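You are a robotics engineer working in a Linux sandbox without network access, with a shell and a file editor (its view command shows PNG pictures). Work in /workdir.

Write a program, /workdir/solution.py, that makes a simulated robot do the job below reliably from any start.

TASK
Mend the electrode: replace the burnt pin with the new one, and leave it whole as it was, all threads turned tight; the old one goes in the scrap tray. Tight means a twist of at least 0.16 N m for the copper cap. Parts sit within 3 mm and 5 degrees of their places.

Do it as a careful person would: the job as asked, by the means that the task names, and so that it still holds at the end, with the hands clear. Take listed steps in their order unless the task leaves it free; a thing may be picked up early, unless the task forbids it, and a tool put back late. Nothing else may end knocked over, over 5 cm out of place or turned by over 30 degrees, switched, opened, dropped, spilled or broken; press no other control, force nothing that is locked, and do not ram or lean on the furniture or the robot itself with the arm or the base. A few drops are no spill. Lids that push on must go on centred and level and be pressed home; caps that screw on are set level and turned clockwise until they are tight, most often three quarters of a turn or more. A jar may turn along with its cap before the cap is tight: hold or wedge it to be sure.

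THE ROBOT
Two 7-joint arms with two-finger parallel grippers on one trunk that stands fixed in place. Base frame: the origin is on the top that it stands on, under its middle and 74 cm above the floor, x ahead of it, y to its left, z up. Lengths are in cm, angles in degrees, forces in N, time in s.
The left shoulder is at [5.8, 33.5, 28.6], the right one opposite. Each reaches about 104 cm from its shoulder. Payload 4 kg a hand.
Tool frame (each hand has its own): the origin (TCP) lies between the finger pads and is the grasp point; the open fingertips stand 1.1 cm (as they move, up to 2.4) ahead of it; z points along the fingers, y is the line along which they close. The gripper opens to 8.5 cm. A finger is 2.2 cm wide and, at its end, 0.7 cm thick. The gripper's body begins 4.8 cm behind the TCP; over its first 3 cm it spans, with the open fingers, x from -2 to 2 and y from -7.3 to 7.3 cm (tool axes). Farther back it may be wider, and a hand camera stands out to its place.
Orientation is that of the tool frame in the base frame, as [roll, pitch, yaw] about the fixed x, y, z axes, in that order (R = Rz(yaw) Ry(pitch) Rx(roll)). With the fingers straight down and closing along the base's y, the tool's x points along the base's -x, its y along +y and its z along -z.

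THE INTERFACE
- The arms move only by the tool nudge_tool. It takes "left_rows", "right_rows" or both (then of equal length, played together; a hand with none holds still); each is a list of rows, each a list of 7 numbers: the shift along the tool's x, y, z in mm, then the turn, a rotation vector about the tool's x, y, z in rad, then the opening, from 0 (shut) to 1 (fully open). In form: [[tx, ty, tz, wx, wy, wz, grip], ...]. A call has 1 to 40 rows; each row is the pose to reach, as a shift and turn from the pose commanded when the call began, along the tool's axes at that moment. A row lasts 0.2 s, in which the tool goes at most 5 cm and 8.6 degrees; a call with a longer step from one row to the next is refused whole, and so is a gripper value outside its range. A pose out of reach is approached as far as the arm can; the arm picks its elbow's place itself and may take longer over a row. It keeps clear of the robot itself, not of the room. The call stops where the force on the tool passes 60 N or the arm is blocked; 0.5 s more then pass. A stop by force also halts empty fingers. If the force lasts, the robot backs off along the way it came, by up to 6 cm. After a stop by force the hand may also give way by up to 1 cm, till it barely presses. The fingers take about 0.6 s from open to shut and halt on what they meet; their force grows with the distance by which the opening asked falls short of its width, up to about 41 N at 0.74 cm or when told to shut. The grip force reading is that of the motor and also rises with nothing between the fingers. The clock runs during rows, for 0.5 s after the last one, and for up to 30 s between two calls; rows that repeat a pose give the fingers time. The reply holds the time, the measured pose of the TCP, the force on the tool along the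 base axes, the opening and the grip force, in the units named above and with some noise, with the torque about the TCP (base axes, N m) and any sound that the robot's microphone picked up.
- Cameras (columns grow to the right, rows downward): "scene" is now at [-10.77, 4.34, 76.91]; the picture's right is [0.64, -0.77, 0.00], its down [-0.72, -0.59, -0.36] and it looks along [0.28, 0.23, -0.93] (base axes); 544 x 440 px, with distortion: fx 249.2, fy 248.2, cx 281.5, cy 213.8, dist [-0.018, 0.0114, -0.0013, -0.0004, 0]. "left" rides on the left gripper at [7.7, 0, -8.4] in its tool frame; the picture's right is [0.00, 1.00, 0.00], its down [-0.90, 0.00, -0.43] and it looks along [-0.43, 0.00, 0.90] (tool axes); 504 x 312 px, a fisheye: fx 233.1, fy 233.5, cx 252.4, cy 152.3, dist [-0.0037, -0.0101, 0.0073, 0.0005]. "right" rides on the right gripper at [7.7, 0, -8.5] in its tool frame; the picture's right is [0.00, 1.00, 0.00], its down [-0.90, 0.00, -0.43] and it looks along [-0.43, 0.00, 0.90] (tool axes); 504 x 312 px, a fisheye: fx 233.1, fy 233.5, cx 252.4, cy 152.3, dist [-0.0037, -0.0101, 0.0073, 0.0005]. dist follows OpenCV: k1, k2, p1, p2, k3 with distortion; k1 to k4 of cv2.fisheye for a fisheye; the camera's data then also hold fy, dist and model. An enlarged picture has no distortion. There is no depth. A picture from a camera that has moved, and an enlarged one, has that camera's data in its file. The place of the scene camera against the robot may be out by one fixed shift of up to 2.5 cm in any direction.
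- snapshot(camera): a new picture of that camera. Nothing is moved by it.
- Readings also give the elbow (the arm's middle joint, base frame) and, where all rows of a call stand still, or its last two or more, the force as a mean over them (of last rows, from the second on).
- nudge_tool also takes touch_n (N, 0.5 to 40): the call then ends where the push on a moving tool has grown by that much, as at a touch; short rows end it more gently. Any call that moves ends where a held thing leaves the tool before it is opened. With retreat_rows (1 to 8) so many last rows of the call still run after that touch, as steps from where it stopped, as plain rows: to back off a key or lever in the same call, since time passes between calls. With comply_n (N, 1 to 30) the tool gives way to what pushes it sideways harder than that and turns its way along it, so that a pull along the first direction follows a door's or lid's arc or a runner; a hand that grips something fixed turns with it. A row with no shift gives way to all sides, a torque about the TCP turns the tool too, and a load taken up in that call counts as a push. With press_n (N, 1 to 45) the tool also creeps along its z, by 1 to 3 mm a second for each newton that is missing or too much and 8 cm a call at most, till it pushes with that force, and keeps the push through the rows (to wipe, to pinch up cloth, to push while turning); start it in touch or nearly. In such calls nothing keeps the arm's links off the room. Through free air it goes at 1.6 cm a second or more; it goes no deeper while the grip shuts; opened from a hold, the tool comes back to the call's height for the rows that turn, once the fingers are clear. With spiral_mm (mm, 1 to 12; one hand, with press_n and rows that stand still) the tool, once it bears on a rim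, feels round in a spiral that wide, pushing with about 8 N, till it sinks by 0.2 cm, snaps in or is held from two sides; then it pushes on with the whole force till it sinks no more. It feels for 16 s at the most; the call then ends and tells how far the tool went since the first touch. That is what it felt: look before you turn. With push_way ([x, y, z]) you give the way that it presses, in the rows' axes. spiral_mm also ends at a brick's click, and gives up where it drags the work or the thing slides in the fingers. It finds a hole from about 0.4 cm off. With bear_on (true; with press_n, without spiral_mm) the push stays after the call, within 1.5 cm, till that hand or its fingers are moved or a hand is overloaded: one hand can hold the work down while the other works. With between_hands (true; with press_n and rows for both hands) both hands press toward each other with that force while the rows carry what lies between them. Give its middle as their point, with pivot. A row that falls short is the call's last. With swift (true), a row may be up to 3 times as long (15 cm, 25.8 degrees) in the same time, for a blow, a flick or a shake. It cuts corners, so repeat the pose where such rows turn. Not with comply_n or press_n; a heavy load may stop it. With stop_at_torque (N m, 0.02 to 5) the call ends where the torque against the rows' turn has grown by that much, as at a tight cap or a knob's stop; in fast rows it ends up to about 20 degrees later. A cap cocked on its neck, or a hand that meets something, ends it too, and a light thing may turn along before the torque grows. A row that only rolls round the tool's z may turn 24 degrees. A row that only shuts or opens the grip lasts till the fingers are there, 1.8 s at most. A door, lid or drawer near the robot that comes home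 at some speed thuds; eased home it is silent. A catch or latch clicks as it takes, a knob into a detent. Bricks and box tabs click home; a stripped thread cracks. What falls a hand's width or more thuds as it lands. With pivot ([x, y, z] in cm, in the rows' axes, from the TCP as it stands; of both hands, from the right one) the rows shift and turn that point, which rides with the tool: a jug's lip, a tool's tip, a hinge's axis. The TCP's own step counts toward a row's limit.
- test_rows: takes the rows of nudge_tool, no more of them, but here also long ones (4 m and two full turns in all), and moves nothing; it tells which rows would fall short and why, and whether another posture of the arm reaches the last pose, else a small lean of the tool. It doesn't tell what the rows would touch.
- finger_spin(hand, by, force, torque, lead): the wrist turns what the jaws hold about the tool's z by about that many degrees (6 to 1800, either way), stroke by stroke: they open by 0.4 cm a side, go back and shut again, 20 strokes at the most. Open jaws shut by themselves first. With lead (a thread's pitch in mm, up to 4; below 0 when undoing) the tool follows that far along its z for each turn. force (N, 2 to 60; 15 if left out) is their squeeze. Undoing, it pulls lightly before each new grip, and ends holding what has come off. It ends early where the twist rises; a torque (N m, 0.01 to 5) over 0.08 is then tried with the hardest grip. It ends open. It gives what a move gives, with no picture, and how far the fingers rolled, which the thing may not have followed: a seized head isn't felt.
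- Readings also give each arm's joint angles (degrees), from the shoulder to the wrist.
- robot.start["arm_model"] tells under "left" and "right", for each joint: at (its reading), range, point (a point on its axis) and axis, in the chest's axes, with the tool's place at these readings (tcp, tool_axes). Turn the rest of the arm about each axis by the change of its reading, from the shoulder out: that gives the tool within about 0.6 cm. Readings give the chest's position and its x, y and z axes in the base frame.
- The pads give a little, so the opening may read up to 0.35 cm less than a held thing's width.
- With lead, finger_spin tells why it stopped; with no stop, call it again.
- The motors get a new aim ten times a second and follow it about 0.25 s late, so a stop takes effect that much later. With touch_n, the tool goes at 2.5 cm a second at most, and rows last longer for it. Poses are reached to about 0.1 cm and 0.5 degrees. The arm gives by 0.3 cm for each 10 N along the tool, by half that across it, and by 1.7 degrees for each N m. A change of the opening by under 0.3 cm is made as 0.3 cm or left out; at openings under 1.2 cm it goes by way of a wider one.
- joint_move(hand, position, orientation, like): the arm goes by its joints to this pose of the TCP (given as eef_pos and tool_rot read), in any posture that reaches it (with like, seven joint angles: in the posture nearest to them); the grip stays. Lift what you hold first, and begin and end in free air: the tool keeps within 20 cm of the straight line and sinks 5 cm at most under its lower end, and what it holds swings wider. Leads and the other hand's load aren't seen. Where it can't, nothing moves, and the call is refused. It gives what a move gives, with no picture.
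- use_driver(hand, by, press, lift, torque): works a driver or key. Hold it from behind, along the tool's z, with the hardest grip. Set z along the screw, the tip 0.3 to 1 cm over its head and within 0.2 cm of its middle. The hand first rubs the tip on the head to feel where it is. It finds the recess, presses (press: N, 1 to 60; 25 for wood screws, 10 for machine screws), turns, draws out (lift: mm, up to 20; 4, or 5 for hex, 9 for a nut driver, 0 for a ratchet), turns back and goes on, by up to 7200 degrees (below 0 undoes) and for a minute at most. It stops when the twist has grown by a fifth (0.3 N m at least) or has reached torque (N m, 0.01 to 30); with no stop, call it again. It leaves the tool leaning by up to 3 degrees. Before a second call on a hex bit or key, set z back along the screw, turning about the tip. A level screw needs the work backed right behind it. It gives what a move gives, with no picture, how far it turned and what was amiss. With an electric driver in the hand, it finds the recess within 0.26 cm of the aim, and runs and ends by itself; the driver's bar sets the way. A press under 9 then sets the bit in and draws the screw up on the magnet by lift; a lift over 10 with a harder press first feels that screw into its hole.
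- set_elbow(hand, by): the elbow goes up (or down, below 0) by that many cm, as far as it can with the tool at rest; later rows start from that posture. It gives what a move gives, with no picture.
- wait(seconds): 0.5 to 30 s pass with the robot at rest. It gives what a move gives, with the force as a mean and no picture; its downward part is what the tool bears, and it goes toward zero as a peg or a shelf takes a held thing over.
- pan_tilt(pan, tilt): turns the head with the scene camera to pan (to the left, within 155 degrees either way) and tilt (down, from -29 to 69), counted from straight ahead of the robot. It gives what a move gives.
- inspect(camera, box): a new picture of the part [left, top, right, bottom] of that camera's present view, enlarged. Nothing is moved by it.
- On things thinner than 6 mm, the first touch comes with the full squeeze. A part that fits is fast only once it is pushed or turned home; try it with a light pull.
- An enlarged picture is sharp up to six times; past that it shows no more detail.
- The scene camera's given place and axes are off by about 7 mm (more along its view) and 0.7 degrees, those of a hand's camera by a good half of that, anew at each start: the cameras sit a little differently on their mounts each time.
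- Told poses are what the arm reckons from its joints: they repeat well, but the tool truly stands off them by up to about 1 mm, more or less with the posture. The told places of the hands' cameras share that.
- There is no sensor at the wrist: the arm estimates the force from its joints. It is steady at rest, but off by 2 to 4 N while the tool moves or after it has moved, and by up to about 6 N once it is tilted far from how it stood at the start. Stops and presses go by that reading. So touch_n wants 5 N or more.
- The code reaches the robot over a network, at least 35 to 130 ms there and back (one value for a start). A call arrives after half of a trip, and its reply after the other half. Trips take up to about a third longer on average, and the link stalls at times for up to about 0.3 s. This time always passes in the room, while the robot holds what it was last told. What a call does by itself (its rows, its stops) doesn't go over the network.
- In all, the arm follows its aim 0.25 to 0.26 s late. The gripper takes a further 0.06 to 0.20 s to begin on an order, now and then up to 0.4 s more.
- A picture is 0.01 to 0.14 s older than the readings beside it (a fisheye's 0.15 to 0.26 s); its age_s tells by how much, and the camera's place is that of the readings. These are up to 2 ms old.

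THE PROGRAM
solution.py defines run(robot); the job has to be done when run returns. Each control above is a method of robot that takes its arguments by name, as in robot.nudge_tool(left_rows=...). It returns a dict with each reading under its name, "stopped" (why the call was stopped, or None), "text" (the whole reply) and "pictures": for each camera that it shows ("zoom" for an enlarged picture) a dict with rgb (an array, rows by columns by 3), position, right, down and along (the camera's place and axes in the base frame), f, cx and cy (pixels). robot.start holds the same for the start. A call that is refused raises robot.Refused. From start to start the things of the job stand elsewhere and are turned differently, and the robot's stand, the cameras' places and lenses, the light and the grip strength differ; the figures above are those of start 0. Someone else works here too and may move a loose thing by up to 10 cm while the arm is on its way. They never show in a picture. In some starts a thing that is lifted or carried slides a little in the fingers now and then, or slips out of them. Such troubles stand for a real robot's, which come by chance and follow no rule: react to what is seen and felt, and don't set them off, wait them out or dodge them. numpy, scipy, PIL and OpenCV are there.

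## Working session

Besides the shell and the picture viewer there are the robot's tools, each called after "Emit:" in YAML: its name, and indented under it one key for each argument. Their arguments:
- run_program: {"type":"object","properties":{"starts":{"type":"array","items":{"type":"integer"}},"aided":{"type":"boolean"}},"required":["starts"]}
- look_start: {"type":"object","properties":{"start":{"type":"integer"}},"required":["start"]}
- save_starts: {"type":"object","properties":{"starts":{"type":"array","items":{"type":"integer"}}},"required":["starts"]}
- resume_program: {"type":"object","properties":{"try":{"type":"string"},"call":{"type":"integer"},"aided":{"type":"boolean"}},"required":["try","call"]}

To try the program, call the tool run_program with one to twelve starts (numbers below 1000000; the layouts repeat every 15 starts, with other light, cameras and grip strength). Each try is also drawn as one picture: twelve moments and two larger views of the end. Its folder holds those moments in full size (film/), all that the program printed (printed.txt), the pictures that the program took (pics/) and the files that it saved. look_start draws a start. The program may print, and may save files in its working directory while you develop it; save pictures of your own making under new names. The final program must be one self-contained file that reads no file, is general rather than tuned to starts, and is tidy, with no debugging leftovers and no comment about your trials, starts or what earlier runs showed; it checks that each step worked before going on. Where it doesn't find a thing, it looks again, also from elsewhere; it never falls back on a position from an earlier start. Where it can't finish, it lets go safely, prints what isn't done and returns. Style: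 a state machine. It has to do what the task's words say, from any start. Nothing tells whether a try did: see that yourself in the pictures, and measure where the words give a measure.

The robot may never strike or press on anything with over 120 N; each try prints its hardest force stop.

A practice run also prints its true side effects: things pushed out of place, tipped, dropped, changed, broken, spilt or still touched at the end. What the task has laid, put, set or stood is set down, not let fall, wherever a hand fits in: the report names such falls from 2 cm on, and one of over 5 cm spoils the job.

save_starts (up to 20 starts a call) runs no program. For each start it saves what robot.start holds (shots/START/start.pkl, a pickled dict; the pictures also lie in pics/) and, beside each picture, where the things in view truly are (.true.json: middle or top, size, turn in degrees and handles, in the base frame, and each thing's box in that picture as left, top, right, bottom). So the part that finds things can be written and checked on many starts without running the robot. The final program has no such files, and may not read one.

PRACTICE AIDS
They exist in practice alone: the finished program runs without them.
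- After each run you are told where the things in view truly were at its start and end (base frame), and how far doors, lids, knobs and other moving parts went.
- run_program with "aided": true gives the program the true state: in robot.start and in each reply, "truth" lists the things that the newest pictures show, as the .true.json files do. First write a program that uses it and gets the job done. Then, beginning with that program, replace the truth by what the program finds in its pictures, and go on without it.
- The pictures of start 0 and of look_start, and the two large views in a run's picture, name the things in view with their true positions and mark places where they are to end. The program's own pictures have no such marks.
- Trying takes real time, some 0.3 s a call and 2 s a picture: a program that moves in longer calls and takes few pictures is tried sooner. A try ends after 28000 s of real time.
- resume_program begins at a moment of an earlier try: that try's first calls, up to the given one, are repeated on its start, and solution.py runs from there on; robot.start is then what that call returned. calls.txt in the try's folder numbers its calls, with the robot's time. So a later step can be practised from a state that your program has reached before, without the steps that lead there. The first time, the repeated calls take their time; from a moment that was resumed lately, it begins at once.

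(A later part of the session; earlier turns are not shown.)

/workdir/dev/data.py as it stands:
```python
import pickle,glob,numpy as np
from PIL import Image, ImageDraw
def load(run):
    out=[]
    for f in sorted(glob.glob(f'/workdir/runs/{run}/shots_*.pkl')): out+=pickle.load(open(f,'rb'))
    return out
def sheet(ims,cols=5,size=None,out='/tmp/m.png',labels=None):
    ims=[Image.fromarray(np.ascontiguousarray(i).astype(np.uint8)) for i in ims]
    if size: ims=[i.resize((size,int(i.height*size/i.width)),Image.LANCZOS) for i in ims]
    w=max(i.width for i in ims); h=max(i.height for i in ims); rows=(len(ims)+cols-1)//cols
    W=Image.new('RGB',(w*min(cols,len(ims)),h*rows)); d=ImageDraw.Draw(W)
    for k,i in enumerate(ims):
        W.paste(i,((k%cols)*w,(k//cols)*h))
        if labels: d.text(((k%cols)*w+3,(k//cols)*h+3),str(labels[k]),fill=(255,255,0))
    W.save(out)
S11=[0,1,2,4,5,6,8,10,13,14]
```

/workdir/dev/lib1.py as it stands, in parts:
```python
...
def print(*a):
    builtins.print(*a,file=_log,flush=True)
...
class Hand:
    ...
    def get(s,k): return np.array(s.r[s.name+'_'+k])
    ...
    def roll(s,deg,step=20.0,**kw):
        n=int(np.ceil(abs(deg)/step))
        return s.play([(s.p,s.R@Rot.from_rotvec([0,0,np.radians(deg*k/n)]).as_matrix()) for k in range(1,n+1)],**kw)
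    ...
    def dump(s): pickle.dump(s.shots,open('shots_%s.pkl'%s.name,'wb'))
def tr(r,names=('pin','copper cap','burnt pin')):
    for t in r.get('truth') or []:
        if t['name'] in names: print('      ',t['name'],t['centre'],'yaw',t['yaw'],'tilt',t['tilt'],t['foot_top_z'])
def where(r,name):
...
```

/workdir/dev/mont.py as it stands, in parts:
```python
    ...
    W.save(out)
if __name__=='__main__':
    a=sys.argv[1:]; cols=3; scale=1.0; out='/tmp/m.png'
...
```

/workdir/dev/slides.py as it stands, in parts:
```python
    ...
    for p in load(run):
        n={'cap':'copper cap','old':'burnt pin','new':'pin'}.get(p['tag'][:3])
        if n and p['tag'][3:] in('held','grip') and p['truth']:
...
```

View /tmp/m.png

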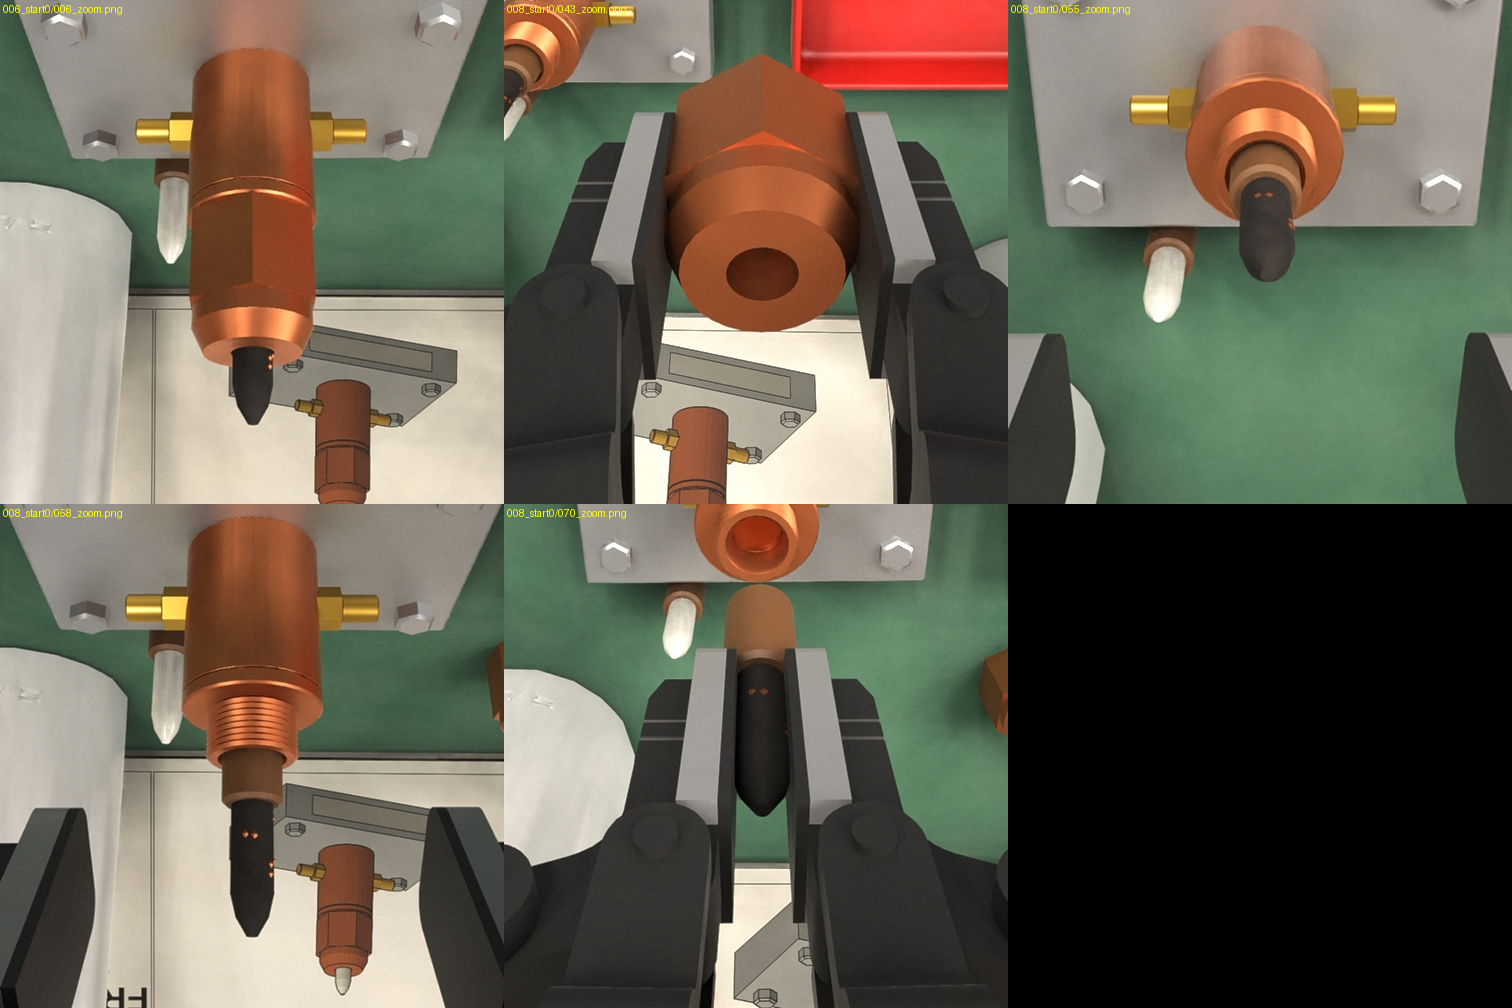

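View /tmp/b.png

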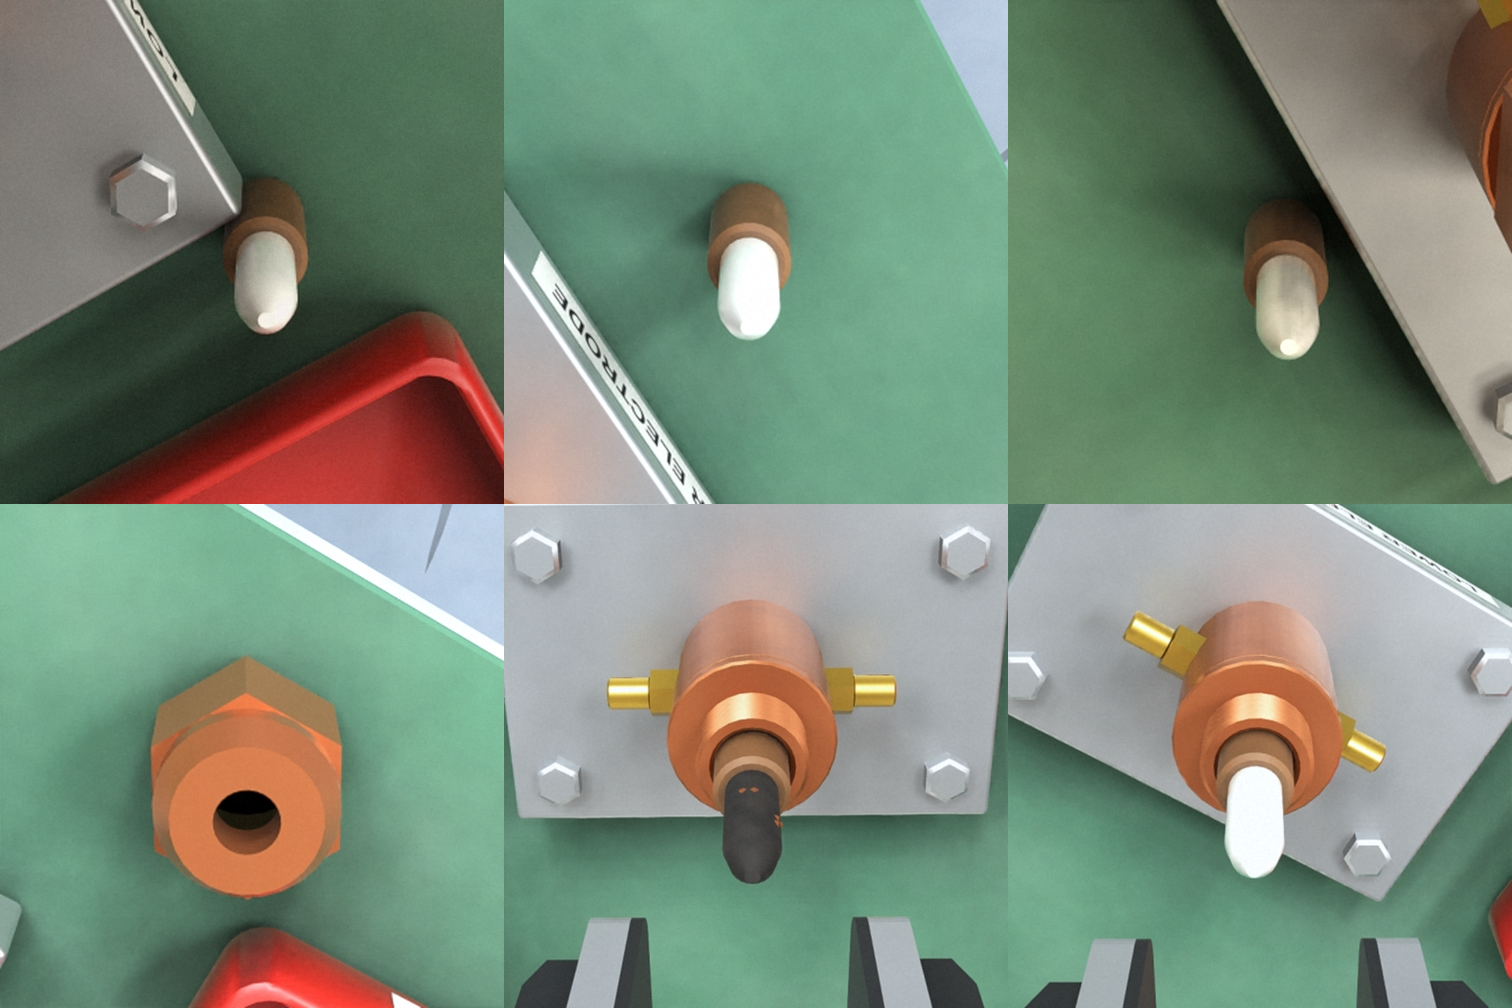

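```bash
mkdir -p /workdir/dev/src; cd /workdir/dev/src; cat > a_geometry.py <<'EOF'
"""Mends the welding electrode: cap off, burnt pin to the scrap tray, new pin in, cap on tight.

Lengths are in cm, angles in degrees.  The parts are found in the hand cameras' pictures: a colour
template gives the rough place, and the part's known outline, fitted to the edges of an enlarged
picture, gives the exact one.  Each camera is first calibrated on the fingers of its own hand.
"""
import itertools

import cv2
import numpy as np
from scipy.spatial.transform import Rotation

UP = np.array([0.0, 0.0, 1.0])


# ------------------------------------------------------------------------------------- geometry

def wrap(angle):
    return (angle + 180.0) % 360.0 - 180.0


def unit(vectors):
    return vectors / np.maximum(np.linalg.norm(vectors, axis=-1, keepdims=True), 1e-9)


def bearing(vector):
    return np.degrees(np.arctan2(vector[1], vector[0]))


def heading(angle):
    return np.array([np.cos(np.radians(angle)), np.sin(np.radians(angle)), 0.0])


def turn(vector):
    """The matrix of a rotation vector in degrees."""
    return Rotation.from_rotvec(np.radians(vector)).as_matrix()


def swing_between(a, b):
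    """The shortest rotation vector that takes direction a to direction b."""
    axis = np.cross(a, b)
    if np.linalg.norm(axis) < 1e-6 and a @ b < 0:
        return 180.0 * unit(np.cross(a, [0.6, 0.8, 0.1]))
    return unit(axis) * np.degrees(np.arctan2(np.linalg.norm(axis), a @ b))


def lattice(*axes):
    return np.stack(np.meshgrid(*axes, indexing="ij"), -1).reshape(-1, len(axes)).astype(float)


def span(half, step):
    count = int(round(half / step))
    return np.arange(-count, count + 1) * step


def circle(radius, height, count):
    angle = np.linspace(0.0, 2 * np.pi, count, endpoint=False)
    return np.stack([radius * np.cos(angle), radius * np.sin(angle), np.full(count, height)], 1)


def segment(start, end, count):
    """Points along a line, short of its ends, and the line's direction at each."""
    start, end = np.asarray(start, float), np.asarray(end, float)
    share = np.linspace(0.1, 0.9, count)[:, None]
    return start + share * (end - start), np.tile(unit(end - start), (count, 1))


class Pose:
    """A place p and axes R.  Calling it carries points from its frame into its parent's."""

    def __init__(self, p=(0.0, 0.0, 0.0), R=None):
        self.p = np.array(p, float)
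        self.R = np.eye(3) if R is None else np.array(R, float)

    def __call__(self, points):
        return np.asarray(points, float) @ self.R.T + self.p

    def __matmul__(self, other):
        return Pose(self(other.p), self.R @ other.R)

    def inverse(self):
        return Pose(-self.R.T @ self.p, self.R.T)

    def shifted(self, shift):
        return Pose(self.p + shift, self.R)

    def at_height(self, z):
        return Pose([self.p[0], self.p[1], z], self.R)

    def rolled(self, angle):
        return Pose(self.p, self.R @ turn(UP * angle))

    @property
    def axis(self):
        return self.R[:, 2]

    @property
    def tilt(self):
        return np.degrees(np.arccos(np.clip(self.R[2, 2], -1.0, 1.0)))


# --------------------------------------------------------------------------------------- shapes

class Turned:
    """A turned part about its z axis, with an optional hexagon at its foot and a hole in its top.

    profile: (z, radius, crisp) from the foot up; crisp marks the rings that show as an edge.
    """

    def __init__(self, profile, hexagon=None, hole=None):
        self.profile, self.hexagon, self.hole = profile, hexagon, hole
        self.z, self.radius = np.array(profile, float).T[:2]
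        self.length = self.z[-1]

    def holds(self, points, margin=0.02):
        z, across = points[..., 2], points[..., :2]
        radius = np.interp(z, self.z, self.radius, left=0.0, right=0.0)
        inside = np.linalg.norm(across, axis=-1) < radius - margin
        if self.hexagon:
            half, height = self.hexagon
            flats = np.abs(across @ circle(1.0, 0.0, 12)[1:6:2, :2].T).max(-1)
            inside |= (flats < half - margin) & (z > 0.0) & (z < height)
        return inside

    def edges(self, eye):
        """Points of all creases and outlines for an eye at that place, with their directions."""
        rings = [(z, r) for z, r, crisp in self.profile if crisp]
        if self.hole:
            rings += [(self.length, self.hole), (0.0, self.hole)]
        pieces = []
        for z, r in rings:
            points = circle(r, z, 48 if r > 0.9 else 32 if r > 0.3 else 8)
            pieces.append((points, unit(np.cross(UP, points))))
        for (z0, r0, _), (z1, r1, _) in zip(self.profile, self.profile[1:]):
            if z1 - z0 < 0.3 or (self.hexagon and z0 < self.hexagon[1]):
                continue
            cosine = (r0 - (eye[2] - z0) * (r0 - r1) / (z1 - z0)) / max(np.hypot(*eye[:2]), 1e-6)
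            for side in (-1, 1) if abs(cosine) < 1 else ():
                out = heading(bearing(eye) + side * np.degrees(np.arccos(cosine)))
                pieces.append(segment(out * r0 + UP * z0, out * r1 + UP * z1, 2 + int(4 * (z1 - z0))))
        if self.hexagon:
            half, height = self.hexagon
            corners = circle(half / np.cos(np.pi / 6), 0.0, 6)
            for a, b in zip(corners, np.roll(corners, 1, 0)):
                pieces += [segment(a, b, 10), segment(a, a + UP * height, 8)]
                for end, other in ((a, b), (b, a)):
                    pieces.append(segment(end + UP * height, 0.7 * end + 0.3 * other + UP * height, 3))
        return tuple(np.vstack(part) for part in zip(*pieces))


class Wires:
    """A shape that is known by some straight edges alone."""

    def __init__(self, lines):
        self.lines = tuple(np.vstack(part) for part in zip(*(segment(*line) for line in lines)))

    def holds(self, points):
        return np.zeros(points.shape[:-1], bool)

    def edges(self, eye):
        return self.lines


def fingertip(width):
    """How far the fingertips stand ahead of the TCP at that opening."""
    return 2.4 - 1.3 * (width / 8.5) ** 2


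def hand_boxes(width):
    """Boxes (low corner, high corner) that hold the +y half of the hand, in the tool frame."""
    tip, gap = fingertip(width), width / 2
    return np.array([[[-1.1, gap, tip - 1.0], [1.1, gap + 0.75, tip]],
                     [[-1.1, gap, tip - 3.75], [1.1, gap + 1.6, tip - 1.0]],
                     [[-2.0, gap + 0.3, -5.0], [2.0, gap + 2.4, tip - 3.75]],
                     [[-2.0, 0.0, -9.0], [2.0, 6.2 + width / 8, -5.0]],
                     [[-5.5, 0.0, -17.0], [4.0, 4.0, -8.5]],
                     [[6.3, 0.0, -11.5], [10.0, 1.5, -7.8]],
                     [[4.0, 0.0, -17.0], [7.7, 5.0, -14.0]],
                     [[-4.5, 0.0, -30.0], [4.5, 4.5, -17.0]]])


def fill_boxes(boxes, step):
    points = np.vstack([lattice(*(np.linspace(a, b, int(np.ceil((b - a) / step)) + 1)
                                  for a, b in box.T)) for box in boxes])
    return np.vstack([points, points * [1, -1, 1]])
EOF
cat > b_vision.py <<'EOF'


# ------------------------------------------------------------------------------------- pictures

def sample(image, pixels):
    """The image at these pixels (..., 2), interpolated; zero outside it."""
    flat = pixels.reshape(-1, 2).astype(np.float32)
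    grid = np.vstack([flat, np.zeros((-len(flat) % 1024, 2), np.float32)]).reshape(-1, 1024, 2)
    values = cv2.remap(image, grid, None, cv2.INTER_LINEAR).reshape(-1, *image.shape[2:])
    return values[:len(flat)].reshape(*pixels.shape[:-1], *image.shape[2:])


class View:
    """A hand camera's picture, with the pose of the camera and of the hand that carries it."""

    def __init__(self, picture, tool, mount, width):
        self.picture, self.tool, self.width = picture, tool, width
        self.camera = tool @ mount
        self.rgb = cv2.GaussianBlur(np.asarray(picture["rgb"], np.float32), (0, 0), 0.8)
        self.size = np.array(self.rgb.shape[1::-1])

    def project(self, points):
        lens = self.picture
        local = self.camera.inverse()(points)
        if lens.get("model") == "fisheye":
            angle = np.arctan2(np.linalg.norm(local[..., :2], axis=-1), local[..., 2])
            bent = angle * np.polyval([*lens["dist"][::-1], 1.0], np.minimum(angle, 1.3) ** 2)
            plane = unit(local[..., :2]) * bent[..., None]
        else:
            plane = local[..., :2] / np.maximum(local[..., 2:], 0.1)
        return plane * [lens["f"], lens.get("fy", lens["f"])] + [lens["cx"], lens["cy"]]

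    def frames(self, pixels, border=3):
        return ((pixels > border) & (pixels < self.size - border)).all(-1)

    def pixel_size(self, point):
        return np.linalg.norm(point - self.camera.p) / self.picture["f"]

    def behind_fingers(self, points):
        local = self.tool.inverse()(points)
        local[..., 1] = np.abs(local[..., 1])
        boxes = hand_boxes(self.width)[:3]
        return ((local[..., None, :] > boxes[:, 0] + [0.0, 0.03, 0.0])
                & (local[..., None, :] < boxes[:, 1])).all(-1).any(-1)

    def grain(self, blur):
        """The strength (up to 1) and doubled direction of the picture's edges."""
        dx, dy = (cv2.Sobel(self.rgb, cv2.CV_32F, *order) / 8 for order in ((1, 0), (0, 1)))
        xx, yy, xy = (dx * dx).sum(2), (dy * dy).sum(2), (dx * dy).sum(2)
        field = np.dstack([xx - yy, 2 * xy]) / (xx + yy + 25.0)[..., None]
        return cv2.GaussianBlur(field, (0, 0), blur)


class Outline:
    """The edges of a shape that one view should show, for a supposed pose."""

    def __init__(self, view, shape, pose, hiding=()):
        self.view = view
        eye = pose.inverse()(view.camera.p)
        points, ways = shape.edges(eye)
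        depths = np.r_[0.04:3.0:0.06, 3.0:10.0:0.2]
        rays = points[:, None] + unit(eye - points)[:, None] * depths[:, None]
        hidden = shape.holds(rays)
        if isinstance(shape, Turned):
            hidden |= view.behind_fingers(pose(rays))
        for other, place in hiding:
            hidden |= other.holds((place.inverse() @ pose)(rays))
        seen = ~hidden.any(1) & view.frames(view.project(pose(points)))
        self.points = points[seen]
        self.pixels = view.project(pose(self.points))
        self.ways = unit(view.project(pose(self.points + 0.01 * ways[seen])) - self.pixels)
        self.normals = self.ways[:, ::-1] * [1, -1]

    def agreement(self, grain, pose, shifts):
        """How well the picture's edges follow the outline, for each shift of the pose."""
        x, y = self.normals.T
        found = sample(grain, self.view.project(pose(self.points) + shifts[:, None]))
        return (found * np.stack([x * x - y * y, 2 * x * y], 1)).sum((1, 2)) / max(len(x), 30)

    def match(self, reach):
        """For each point, the pixels from it to the best edge nearby and that edge's weight."""
        steps = np.arange(-reach - 2, reach + 3)
        across = self.pixels[:, None] + self.normals[:, None] * steps[:, None]
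        colours = sum(sample(self.view.rgb, across + self.ways[:, None] * k) for k in (-2, 0, 2)) / 3
        slope = np.linalg.norm(colours[:, 2:] - colours[:, :-2], axis=2) / 2
        before, here, after = slope[:, :-2], slope[:, 1:-1], slope[:, 2:]
        weight = here ** 2 / (here ** 2 + 9.0) * ((here > before) & (here >= after))
        offset = steps[2:-2] + 0.5 * (after - before) / np.maximum(2 * here - before - after, 1e-6)
        best = np.argmax(weight * np.exp(-(steps[2:-2] / (reach + 1.0)) ** 2), axis=1)
        rows = np.arange(len(best))
        return np.clip(offset[rows, best], -reach, reach), weight[rows, best]


def nudged(pose, change, axes):
    return Pose(pose.p + axes @ change[:3], turn(axes @ change[3:]) @ pose.R)


def refine(views, shape, start, spread, axes=np.eye(3), hiding=(), reaches=(6, 4, 3, 2, 2)):
    """Fits a pose to the views' edges and tells what share of the outline they bear out.

    spread: how far the pose may be off, in shift and turn along the given axes (0 holds it).
    """
    spread, change, share = np.array(spread, float), np.zeros(6), 0.0
    for reach in reaches:
        pose = nudged(start, change, axes)
        slopes, errors, weights = [], [], []
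        for view in views:
            outline = Outline(view, shape, pose, hiding)
            if len(outline.points) < 10:
                continue
            moved = np.stack([view.project(nudged(start, change + step, axes)(outline.points))
                              for step in np.diag(spread * 1e-3)], 1)
            slopes.append(((moved - outline.pixels[:, None]) * outline.normals[:, None]).sum(2) * 1e3)
            error, weight = outline.match(reach)
            errors.append(error)
            weights.append(weight)
        if not slopes:
            return start, 0.0
        slope, error, weight = (np.concatenate(part) for part in (slopes, errors, weights))
        step, so_far = np.zeros(6), change / np.maximum(spread, 1e-9)
        for _ in range(4):
            trust = weight / (1 + ((error - slope @ step) / (0.3 * reach)) ** 2) / 4
            step = np.linalg.solve(slope.T @ (slope * trust[:, None]) + np.eye(6),
                                   slope.T @ (trust * error) - so_far)
        change = change + step * spread
        share = float((weight * (np.abs(error - slope @ step) < 1.2)).sum() / max(len(error), 40))
    return nudged(start, change, axes), share


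def fit(views, shape, starts, shifts, spread, axes=np.eye(3), hiding=(), blur=2.0, tries=4):
    """Tries each starting pose at each shift, refines the likeliest and returns the best."""
    grains = [view.grain(blur) for view in views]
    scores = np.array([sum(Outline(view, shape, start, hiding).agreement(grain, start, shifts)
                           for view, grain in zip(views, grains)) for start in starts])
    results = []
    for _ in range(tries):
        which, where = np.unravel_index(np.argmax(scores), scores.shape)
        results.append(refine(views, shape, starts[which].shifted(shifts[where]), spread, axes, hiding))
        scores[max(0, which - 1):which + 2, np.linalg.norm(shifts - shifts[where], axis=1) < 0.12] = -9
    return max(results, key=lambda result: result[1])
EOF
cd ..; cat > off.py <<'EOF'
# offline helpers
import numpy as np, pickle, cv2, glob
for f in sorted(glob.glob('/workdir/dev/src/[abc]_*.py')): exec(compile(open(f).read(),f,'exec'))
from data import load, sheet, S11
def tool_of(p): return Pose(p['tcp'],Rotation.from_euler('xyz',p['rot'],degrees=True).as_matrix())
def cam_of(p):
    u,_,vt=np.linalg.svd(np.array([p['right'],p['down'],p['along']]).T); return Pose(p['position'],u@vt)
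def told_mount(ps):
    ms=[tool_of(p).inverse()@cam_of(p) for p in ps]
    return Pose(np.mean([m.p for m in ms],0),Rotation.from_matrix([m.R for m in ms]).mean().as_matrix())
def view_of(p,mount): return View(p,tool_of(p),mount,float(p['width']))
def truth(p,name):
    t=[t for t in p['truth'] if t['name']==name]; return t[0] if t else None
def draw(view,shape,pose,hiding=(),im=None):
    im=np.ascontiguousarray(view.picture['rgb']).copy() if im is None else im
    for u in Outline(view,shape,pose,hiding).pixels: cv2.circle(im,(int(round(u[0]*16)),int(round(u[1]*16))),14,(0,255,255),-1,cv2.LINE_AA,4)
    return im
EOF
cat > t1.py <<'EOF'
from off import *
CAP=Turned([(0,1.5,0),(2.2,1.5,0),(2.2,1.5,0),(2.7,1.5,1),(3.5,1.15,1)],hexagon=(1.5,2.2),hole=.53)
PIN=Turned([(0,.7,1),(2.4,.7,1),(2.4,.5,1),(4.8,.5,0),(5.6,.15,1)])
ims=[]
for run in ('014_start4','014_start2'):
    s=load(run); M=told_mount(s); print(M.p,np.round([ (lambda d:np.r_[d.p,Rotation.from_matrix(d.R).as_rotvec(degrees=True)])(M.inverse()@tool_of(p).inverse()@cam_of(p)) for p in s],3).std(0))
    for tag,name,sh in (('capdown','copper cap',CAP),('capgrip','copper cap',CAP),('newgrip','pin',PIN)):
        p=[p for p in s if p['tag']==tag][0]; t=truth(p,name); v=view_of(p,M)
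        P=Pose([*t['centre'][:2],t['foot_top_z'][0]],turn(UP*(t['yaw']+90)))
        Q,q=fit([v],sh,[P],lattice(span(.8,.04),span(.8,.04),[0]),[.5,.5,.3,.5,.5,3]); print(tag,(Q.p-P.p).round(2),q)
        ims.append(draw(v,sh,Q))
sheet(ims,cols=3)
EOF
time python t1.py
```

```text
[ 7.66351023  0.01639335 -8.4532927 ] [0.03402016 0.02215074 0.01808476 0.03234476 0.04004134 0.03635028]
capdown [-0.19 -0.02  0.32] 0.5587561726570129
capgrip [-0.13 -0.03  0.15] 0.5003029704093933
newgrip [-0.32 -0.1  -0.02] 0.6342483758926392
[ 7.72059180e+00 -9.88207883e-04 -8.46363156e+00] [0.03236504 0.03450406 0.0178868  0.04195122 0.05391746 0.04331822]
capdown [ 0.39 -0.11  0.32] 0.5484206080436707
capgrip [ 0.34 -0.16  0.16] 0.4607365131378174
newgrip [-0.34 -0.32 -0.36] 0.5556162595748901
real	0m3.070s
user	0m2.907s
sys	0m0.187s
```

View /tmp/m.png

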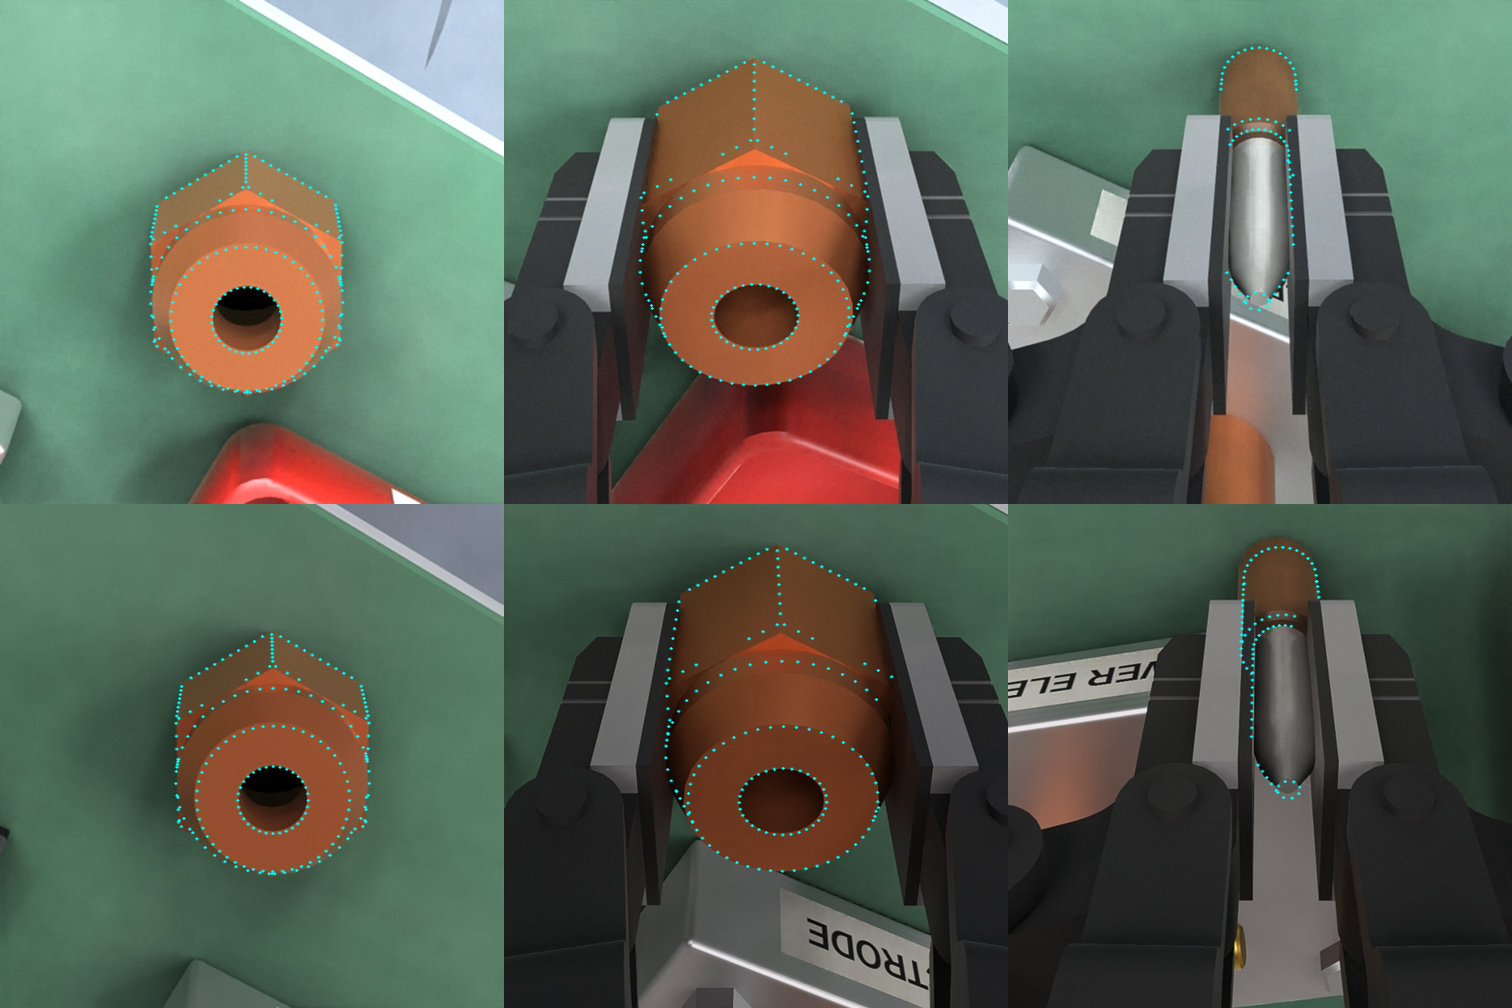

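```bash
cd /workdir/dev; cat >> off.py <<'EOF'
def view_of(p,mount,told=None):
    return View(p,tool_of(p) if told is None else cam_of(p)@told.inverse(),mount,float(p['width']))
def ba(obs,val,sig,reaches):
    """obs: list of (keys, fn(val)->(view,shape,pose,hiding)); val/sig dicts name->float"""
    names=list(val); idx={n:i for i,n in enumerate(names)}; v0=dict(val); S=np.array([sig[n] for n in names])
    for reach in reaches:
        rows=[]
        for keys,fn in obs:
            view,shape,pose,hid=fn(val); o=Outline(view,shape,pose,hid)
            if len(o.points)<5: continue
            eye=pose.inverse()(view.camera.p); allp,_=shape.edges(eye)
            sel=[int(np.argmin(np.linalg.norm(allp-q,axis=1))) for q in o.points]
            J=np.zeros((len(sel),len(names)))
            for k in keys:
                w=dict(val); w[k]+=1e-4; v2,s2,p2,_=fn(w); a=s2.edges(eye)[0]
                if len(a)!=len(allp): continue
                J[:,idx[k]]=((v2.project(p2(a[sel]))-o.pixels)*o.normals).sum(1)/1e-4
            e,w=o.match(reach); rows.append((J,e,w))
        J,e,w=(np.concatenate(x) for x in zip(*rows)); d=np.zeros(len(names)); sf=np.array([val[n]-v0[n] for n in names])
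        for _ in range(4):
            t=w/(1+((e-J@d)/(.3*reach))**2)/4
            A=J.T@(J*t[:,None])+np.diag(1/S**2); d=np.linalg.solve(A,J.T@(t*e)-sf/S**2)
        for n in names: val[n]+=d[idx[n]]
        print('reach',reach,'inl',((np.abs(e-J@d)<1.2)*w).mean().round(3),'med',np.median(np.abs(e-J@d)[w>.5]).round(2))
    return val
EOF
cat > t2.py <<'EOF'
from off import *
import copy
G=dict(hh=2.3,cz=2.7,cr=1.5,tr=1.15,hole=.53,br=1.6,bz=1.8,btop=6.6,col=2.4,pr=.7,sr=.5,cone=4.8,tip=.15,foot=6.7,pfoot=6.3)
def cap(v): return Turned([(0,1.5,0),(v['hh']+1e-3,1.5,0),(v['cz'],v['cr'],1),(3.5,v['tr'],1)],hexagon=(1.5,v['hh']),hole=v['hole'])
def pin(v): return Turned([(0,v['pr'],1),(v['col'],v['pr'],1),(v['col'],v['sr'],1),(v['cone'],v['sr'],0),(5.6,v['tip'],1)])
def body(v): return Turned([(v['bz'],v['br'],1),(v['btop'],v['br'],1)])
val=dict(G); sig={k:.15 for k in G}; sig['foot']=.02; obs=[]; TOLD={}
def mount(v,k): return nudged(TOLD[k],np.array([v[f'm{k}_{i}'] for i in range(6)]),np.eye(3))
def withmount(view,m):
    w=copy.copy(view); w.camera=w.tool@m; return w
DATA={}
for k in S11:
    s=load('011_start%d'%k); TOLD[k]=M=told_mount(s); DATA[k]=s
    es=[p for p in s if p['tag']=='e']; E=np.array(truth(es[0],'copper cap')['centre'])*[1,1,0]
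    d=[]
    for p in es:
        v=view_of(p,M,M); P=Pose(E+UP*6.7)
        Q,q=fit([v],cap(G),[P],lattice(span(.9,.04),span(.9,.04),[0]),[.5,.5,.5,.2,.2,.5],hiding=[(pin(G),Pose(E+UP*6.3))]); d.append(v.tool.R.T@(P.p-Q.p))
    d=np.median(d,0)
    for i in range(6): val[f'm{k}_{i}']=d[i] if i<3 else 0.; sig[f'm{k}_{i}']=.5
    for c in 'xy': val[f'E{k}{c}']=0.; sig[f'E{k}{c}']=.1; val[f'P{k}{c}']=0.; sig[f'P{k}{c}']=.1
    mk=[f'm{k}_{i}' for i in range(6)]; ek=[f'E{k}x',f'E{k}y']
    for p in es:
        v=view_of(p,M,M)
        def mk_fn(which,v=v,k=k,E=E):
            def fn(w):
                e=E+[w[f'E{k}x'],w[f'E{k}y'],0]; parts=[(cap(w),Pose(e+UP*w['foot'])),(pin(w),Pose(e+UP*w['pfoot'])),(body(w),Pose(e))]
                return (withmount(v,mount(w,k)),*parts[which],[x for i,x in enumerate(parts) if i!=which])
            return fn
        obs+=[(mk+ek+['hh','cz','cr','tr','hole','foot'],mk_fn(0)),(mk+ek+['sr','cone','tip','pfoot'],mk_fn(1)),(mk+ek+['br','bz','btop'],mk_fn(2))]
    for p in s:
        if p['tag']=='p' and truth(p,'pin'):
            def fn(w,v=view_of(p,M,M),k=k,P=np.array(truth(p,'pin')['centre'])*[1,1,0]): return withmount(v,mount(w,k)),pin(w),Pose(P+[w[f'P{k}x'],w[f'P{k}y'],0]),[]
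            obs.append((mk+[f'P{k}x',f'P{k}y','col','pr','sr','cone','tip'],fn))
if __name__=='__main__':
    ba(obs,val,sig,(10,8,6,4,3,2,2))
    print({k:round(val[k],3) for k in G})
    for k in S11: print(k,np.round([val[f'm{k}_{i}'] for i in range(6)],2),np.round([val[f'{a}{k}{c}'] for a in 'EP' for c in 'xy'],3))
    pickle.dump(val,open('/tmp/val.pkl','wb'))
    ims=[]
    for j in (0,3,6,9,16+12):
        im=None
        for _,fn in obs[j:j+3]: im=draw(*fn(val),im=im)
        ims.append(im)
    ims.append(draw(*obs[15][1](val))); sheet(ims,cols=3)
EOF
time python t2.py
```

```text
reach 10 inl 0.468 med 1.15
reach 8 inl 0.645 med 0.71
reach 6 inl 0.731 med 0.56
reach 4 inl 0.768 med 0.5
reach 3 inl 0.773 med 0.48
reach 2 inl 0.768 med 0.44
reach 2 inl 0.768 med 0.43
{'hh': np.float64(2.398), 'cz': np.float64(2.889), 'cr': np.float64(1.48), 'tr': np.float64(1.194), 'hole': np.float64(0.522), 'br': np.float64(1.689), 'bz': np.float64(2.165), 'btop': np.float64(6.819), 'col': np.float64(2.522), 'pr': np.float64(0.704), 'sr': np.float64(0.478), 'cone': np.float64(4.973), 'tip': np.float64(0.119), 'foot': np.float64(6.688), 'pfoot': np.float64(6.265)}
0 [-0.52 -0.13  0.95 -0.37 -0.41 -0.07] [ 0.118 -0.056 -0.061 -0.241]
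1 [-0.11  0.06 -0.06  0.28  0.52  0.18] [ 0.138 -0.009  0.135 -0.005]
2 [-0.17 -0.27  0.11  0.11 -0.02  0.03] [0.055 0.043 0.038 0.023]
4 [ 0.19  0.08  0.1  -0.06 -0.04  0.25] [-0.066 -0.032 -0.034 -0.011]
5 [0.11 0.47 0.98 0.18 0.1  0.2 ] [0.018 0.057 0.03  0.006]
6 [-0.5  -0.05  0.77 -0.03  0.08  0.15] [ 0.039  0.001  0.007 -0.001]
8 [ 0.22 -0.4   0.15  0.2   0.3   0.16] [-0.035 -0.042 -0.069 -0.093]
10 [-0.31 -0.12  0.47 -0.09 -0.35  0.13] [-0.093 -0.011 -0.073 -0.021]
13 [ 0.26 -0.02 -0.85 -0.14  0.04  0.44] [ 0.04  -0.001  0.032  0.088]
14 [ 0.24  0.4  -0.62  0.07  0.17 -0.  ] [-0.012  0.097 -0.127  0.062]
real	0m31.335s
user	0m31.781s
sys	0m0.649s
```

View /tmp/m.png

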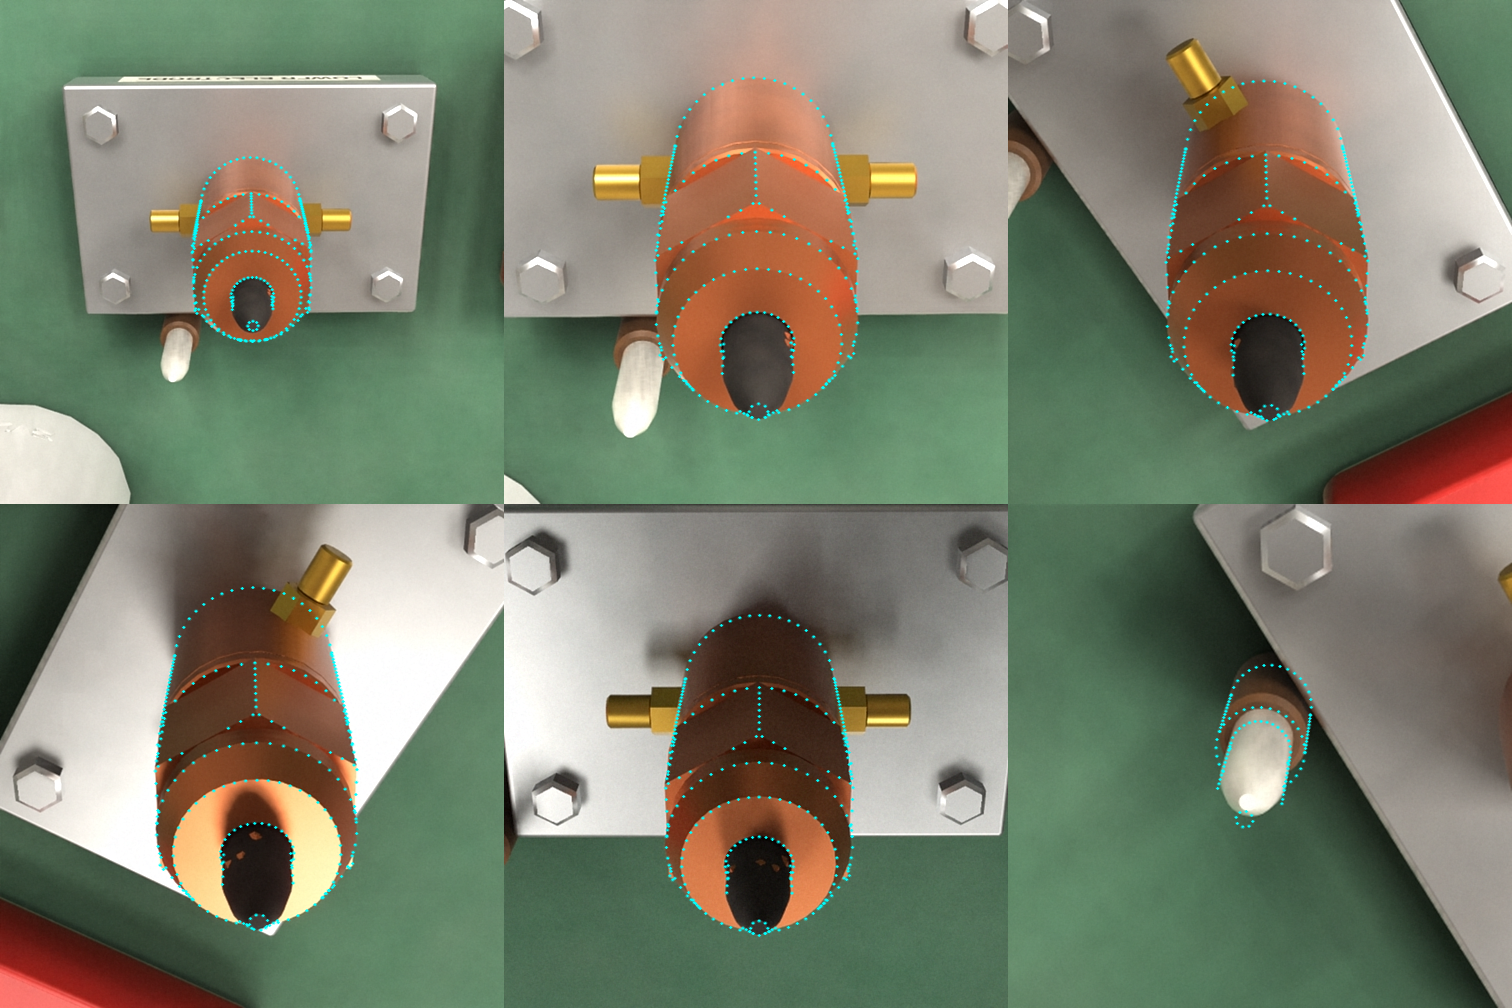

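```bash
cd /workdir/dev; python - <<'EOF'
import re
s=open('src/a_geometry.py').read()
old=s[s.index('        rings = [(z, r) for z, r, crisp in self.profile if crisp]'):s.index('        for (z0, r0, _), (z1, r1, _) in zip')]
new='''        pieces = []
        for index, (z, r, crisp) in enumerate(self.profile):
            points = circle(r, z, 48 if r > 0.9 else 32 if r > 0.3 else 8)
            if not crisp:
                points = points[self.faces(index - 1, points, eye) != self.faces(index, points, eye)]
            pieces.append((points, unit(np.cross(UP, points))))
        for z in (0.0, self.length) if self.hole else ():
            points = circle(self.hole, z, 32)
            pieces.append((points, unit(np.cross(UP, points))))
'''
s=s.replace(old,new)
s=s.replace('''    def edges(self, eye):
        """Points of all''','''    def faces(self, band, points, eye):
        """Whether the band that begins at that ring faces the eye, at these points of it."""
        rise, flare = np.diff(self.z)[band], np.diff(self.radius)[band]
        return ((unit(points * [1, 1, 0]) * rise - UP * flare) * (eye - points)).sum(1) > 0

    def edges(self, eye):
        """Points of all''')
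s=s.replace("if z1 - z0 < 0.3 or (self.hexagon and z0 < self.hexagon[1]):","if z1 - z0 < 0.3:")
s=s.replace("            pieces.append((points, unit(np.cross(UP, points))))\n        for z in (0.0, self.length)","            pieces.append((points, unit(np.cross(UP, points))))\n        for z in (self.length,)")
open('src/a_geometry.py','w').write(s)
EOF
cat > t3.py <<'EOF'
from t2 import *
val=pickle.load(open('/tmp/val.pkl','rb'))
for k in (1,):
    p=[p for p in DATA[k] if p['tag']=='fr'][0]; m=mount(val,k)
    def bp(u,v,ax,c):
        u=(u-1140)*504/380; v=v*504/380
        d=m.R@[(u-p['cx'])/p['f'],(v-p['cy'])/p['f'],1]; return (m.p+d*(c-m.p[ax])/d[ax]).round(2)
    for uv in [(1228,60),(1323,217),(1260,60),(1366,217),(1238,48)]: print(uv,bp(*uv,0,1.1))
    for uv in [(1318,241),(1355,241)]: print(uv,bp(*uv,2,-2.6))
    for uv in [(1205,48),(1196,90),(1192,130),(1205,180),(1275,338)]: print(uv,bp(*uv,1,4.25))
EOF
python t3.py
```

```text
(1228, 60) [1.1  4.39 0.54]
(1323, 217) [ 1.1   4.38 -2.54]
(1260, 60) [1.1  4.88 0.54]
(1366, 217) [ 1.1   4.88 -2.54]
(1238, 48) [1.1  4.66 0.87]
(1318, 241) [ 0.78  4.37 -2.6 ]
(1355, 241) [ 0.78  4.8  -2.6 ]
(1205, 48) [0.92 4.25 1.13]
(1196, 90) [0.02 4.25 1.18]
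(1192, 130) [-0.73  4.25  1.05]
(1205, 180) [-1.06  4.25  0.22]
(1275, 338) [-1.05  4.25 -2.53]
```

```bash
cd /workdir/dev; cat > t4.py <<'EOF'
from t2 import *
import t2
val=pickle.load(open('/tmp/val.pkl','rb')); val['P0x']=val['P0y']=0
F=dict(fx=1.1,y1a=4.38,y1b=4.38,y2a=4.88,y2b=4.88,zr=-2.57,x4=.78,zt=1.16,xf=-1.08,zt2=1.0)
N=dict(nr=1.1,nz=7.9,bore=.85,bore2=.72,bore2z=7.7,btop2=6.7,br2=1.65)
for k,v in {**F,**N}.items(): val[k]=v; sig[k]=.1
sig['fx']=.01; sig['xf']=.01
def fingers(v):
    L=[]
    for s in (1,-1):
        L+=[((v['fx'],s*v['y1a'],.7),(v['fx'],s*v['y1b'],v['zr']),20),((v['fx'],s*v['y2a'],.7),(v['fx'],s*v['y2b'],v['zr']),20),
            ((v['fx'],s*4.4,v['zr']),(v['fx'],s*4.86,v['zr']),6),((v['x4'],s*4.4,v['zr']),(v['x4'],s*4.75,v['zr']),6),
            ((.5,s*4.25,v['zt']),(-.5,s*4.25,v['zt']),6),((v['xf'],s*4.25,.5),(v['xf'],s*4.25,v['zr']),10),((.95,s*4.3,v['zt2']),(.95,s*4.85,v['zt2']),6)]
    return Wires(L)
def neck(v): return Turned([(v['bz'],v['br'],1),(v['btop2'],v['br2'],1),(v['btop2'],v['nr'],0),(v['nz'],v['nr'],1)],hole=v['bore'])
for k in S11:
    mk=[f'm{k}_{i}' for i in range(6)]; M=TOLD[k]
    for p in DATA[k]:
        if p['tag'] in('fl','fr'):
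            def fn(w,v=view_of(p,M,M),k=k): return withmount(v,mount(w,k)),fingers(w),v.tool,[]
            obs.append((mk+list(F),fn))
nb=len(obs)
for k in (1,2,4,5,10):
    mk=[f'm{k}_{i}' for i in range(6)]; M=TOLD[k]; s=load('014_start%d'%k); E=np.array(truth(s[0],'copper cap')['centre'])*[1,1,0]
    for c in 'xy': val[f'B{k}{c}']=val[f'E{k}{c}']; sig[f'B{k}{c}']=.1
    for p in s:
        if p['tag'] in('bare','seated'):
            def mk_fn(which,v=view_of(p,M,M),k=k,E=E):
                def fn(w):
                    e=E+[w[f'B{k}x'],w[f'B{k}y'],0]; parts=[(neck(w),Pose(e)),(pin(w),Pose(e+UP*w['pfoot']))]
                    return (withmount(v,mount(w,k)),*parts[which],[parts[1-which]])
                return fn
            obs+=[(mk+[f'B{k}x',f'B{k}y','nr','nz','bore','btop2','br2','bz','br'],mk_fn(0)),(mk+[f'B{k}x',f'B{k}y','sr','cone','tip','pfoot','col','pr'],mk_fn(1))]
if __name__=='__main__':
    ba(obs,val,sig,(10,8,6,4,3,2,2))
    print({k:float(round(val[k],3)) for k in [*G,*F,*N]})
    for k in S11: print(k,np.round([val[f'm{k}_{i}'] for i in range(6)],2),np.round([val.get(f'{a}{k}{c}',9) for a in 'EPB' for c in 'xy'],3))
    pickle.dump(val,open('/tmp/val2.pkl','wb'))
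    ims=[draw(*obs[j][1](val)) for j in (15,nb-1,nb-10)]
    for j in (nb,nb+2,nb+10):
        im=None
        for _,fn in obs[j:j+2]: im=draw(*fn(val),im=im)
        ims.append(im)
    sheet(ims,cols=3)
EOF
time python t4.py
```

```text
reach 10 inl 0.688 med 0.64
reach 8 inl 0.713 med 0.63
reach 6 inl 0.722 med 0.61
reach 4 inl 0.726 med 0.58
reach 3 inl 0.727 med 0.56
reach 2 inl 0.723 med 0.51
reach 2 inl 0.723 med 0.5
{'hh': 2.397, 'cz': 2.889, 'cr': 1.483, 'tr': 1.196, 'hole': 0.523, 'br': 1.691, 'bz': 2.193, 'btop': 6.827, 'col': 2.628, 'pr': 0.701, 'sr': 0.474, 'cone': 4.844, 'tip': 0.127, 'foot': 6.694, 'pfoot': 6.304, 'fx': 1.102, 'y1a': 4.404, 'y1b': 4.402, 'y2a': 4.905, 'y2b': 4.904, 'zr': -2.583, 'x4': 0.706, 'zt': 1.161, 'xf': -1.094, 'zt2': 1.04, 'nr': 1.041, 'nz': 7.965, 'bore': 0.812, 'bore2': 0.72, 'bore2z': 7.7, 'btop2': 6.692, 'br2': 1.68}
0 [-0.5  -0.11  0.95 -0.44 -0.48  0.2 ] [ 0.115 -0.055  0.119 -0.056  9.     9.   ]
1 [-0.06  0.08 -0.11  0.23  0.42  0.48] [ 0.137 -0.012  0.147  0.001  0.13  -0.029]
2 [-0.21 -0.27  0.07  0.07  0.13  0.16] [0.059 0.04  0.063 0.056 0.05  0.068]
4 [ 0.22  0.1   0.06 -0.14 -0.1   0.53] [-0.068 -0.033 -0.014  0.005 -0.044 -0.02 ]
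5 [0.12 0.48 0.97 0.23 0.08 0.22] [0.019 0.057 0.042 0.033 0.038 0.072]
6 [-0.46 -0.08  0.74 -0.13 -0.01  0.17] [3.7e-02 2.0e-03 2.9e-02 4.0e-03 9.0e+00 9.0e+00]
8 [ 0.27 -0.41  0.13  0.1   0.16  0.28] [-0.039 -0.043 -0.051 -0.08   9.     9.   ]
10 [-0.27 -0.11  0.46 -0.06 -0.47  0.15] [-0.093 -0.01  -0.063  0.009 -0.121 -0.031]
13 [ 0.24 -0.01 -0.84 -0.11  0.09  0.46] [0.04  0.    0.054 0.057 9.    9.   ]
14 [ 0.33  0.42 -0.56  0.13 -0.14  0.01] [-0.023  0.096 -0.125  0.069  9.     9.   ]
real	0m38.217s
user	0m38.674s
sys	0m0.916s
```

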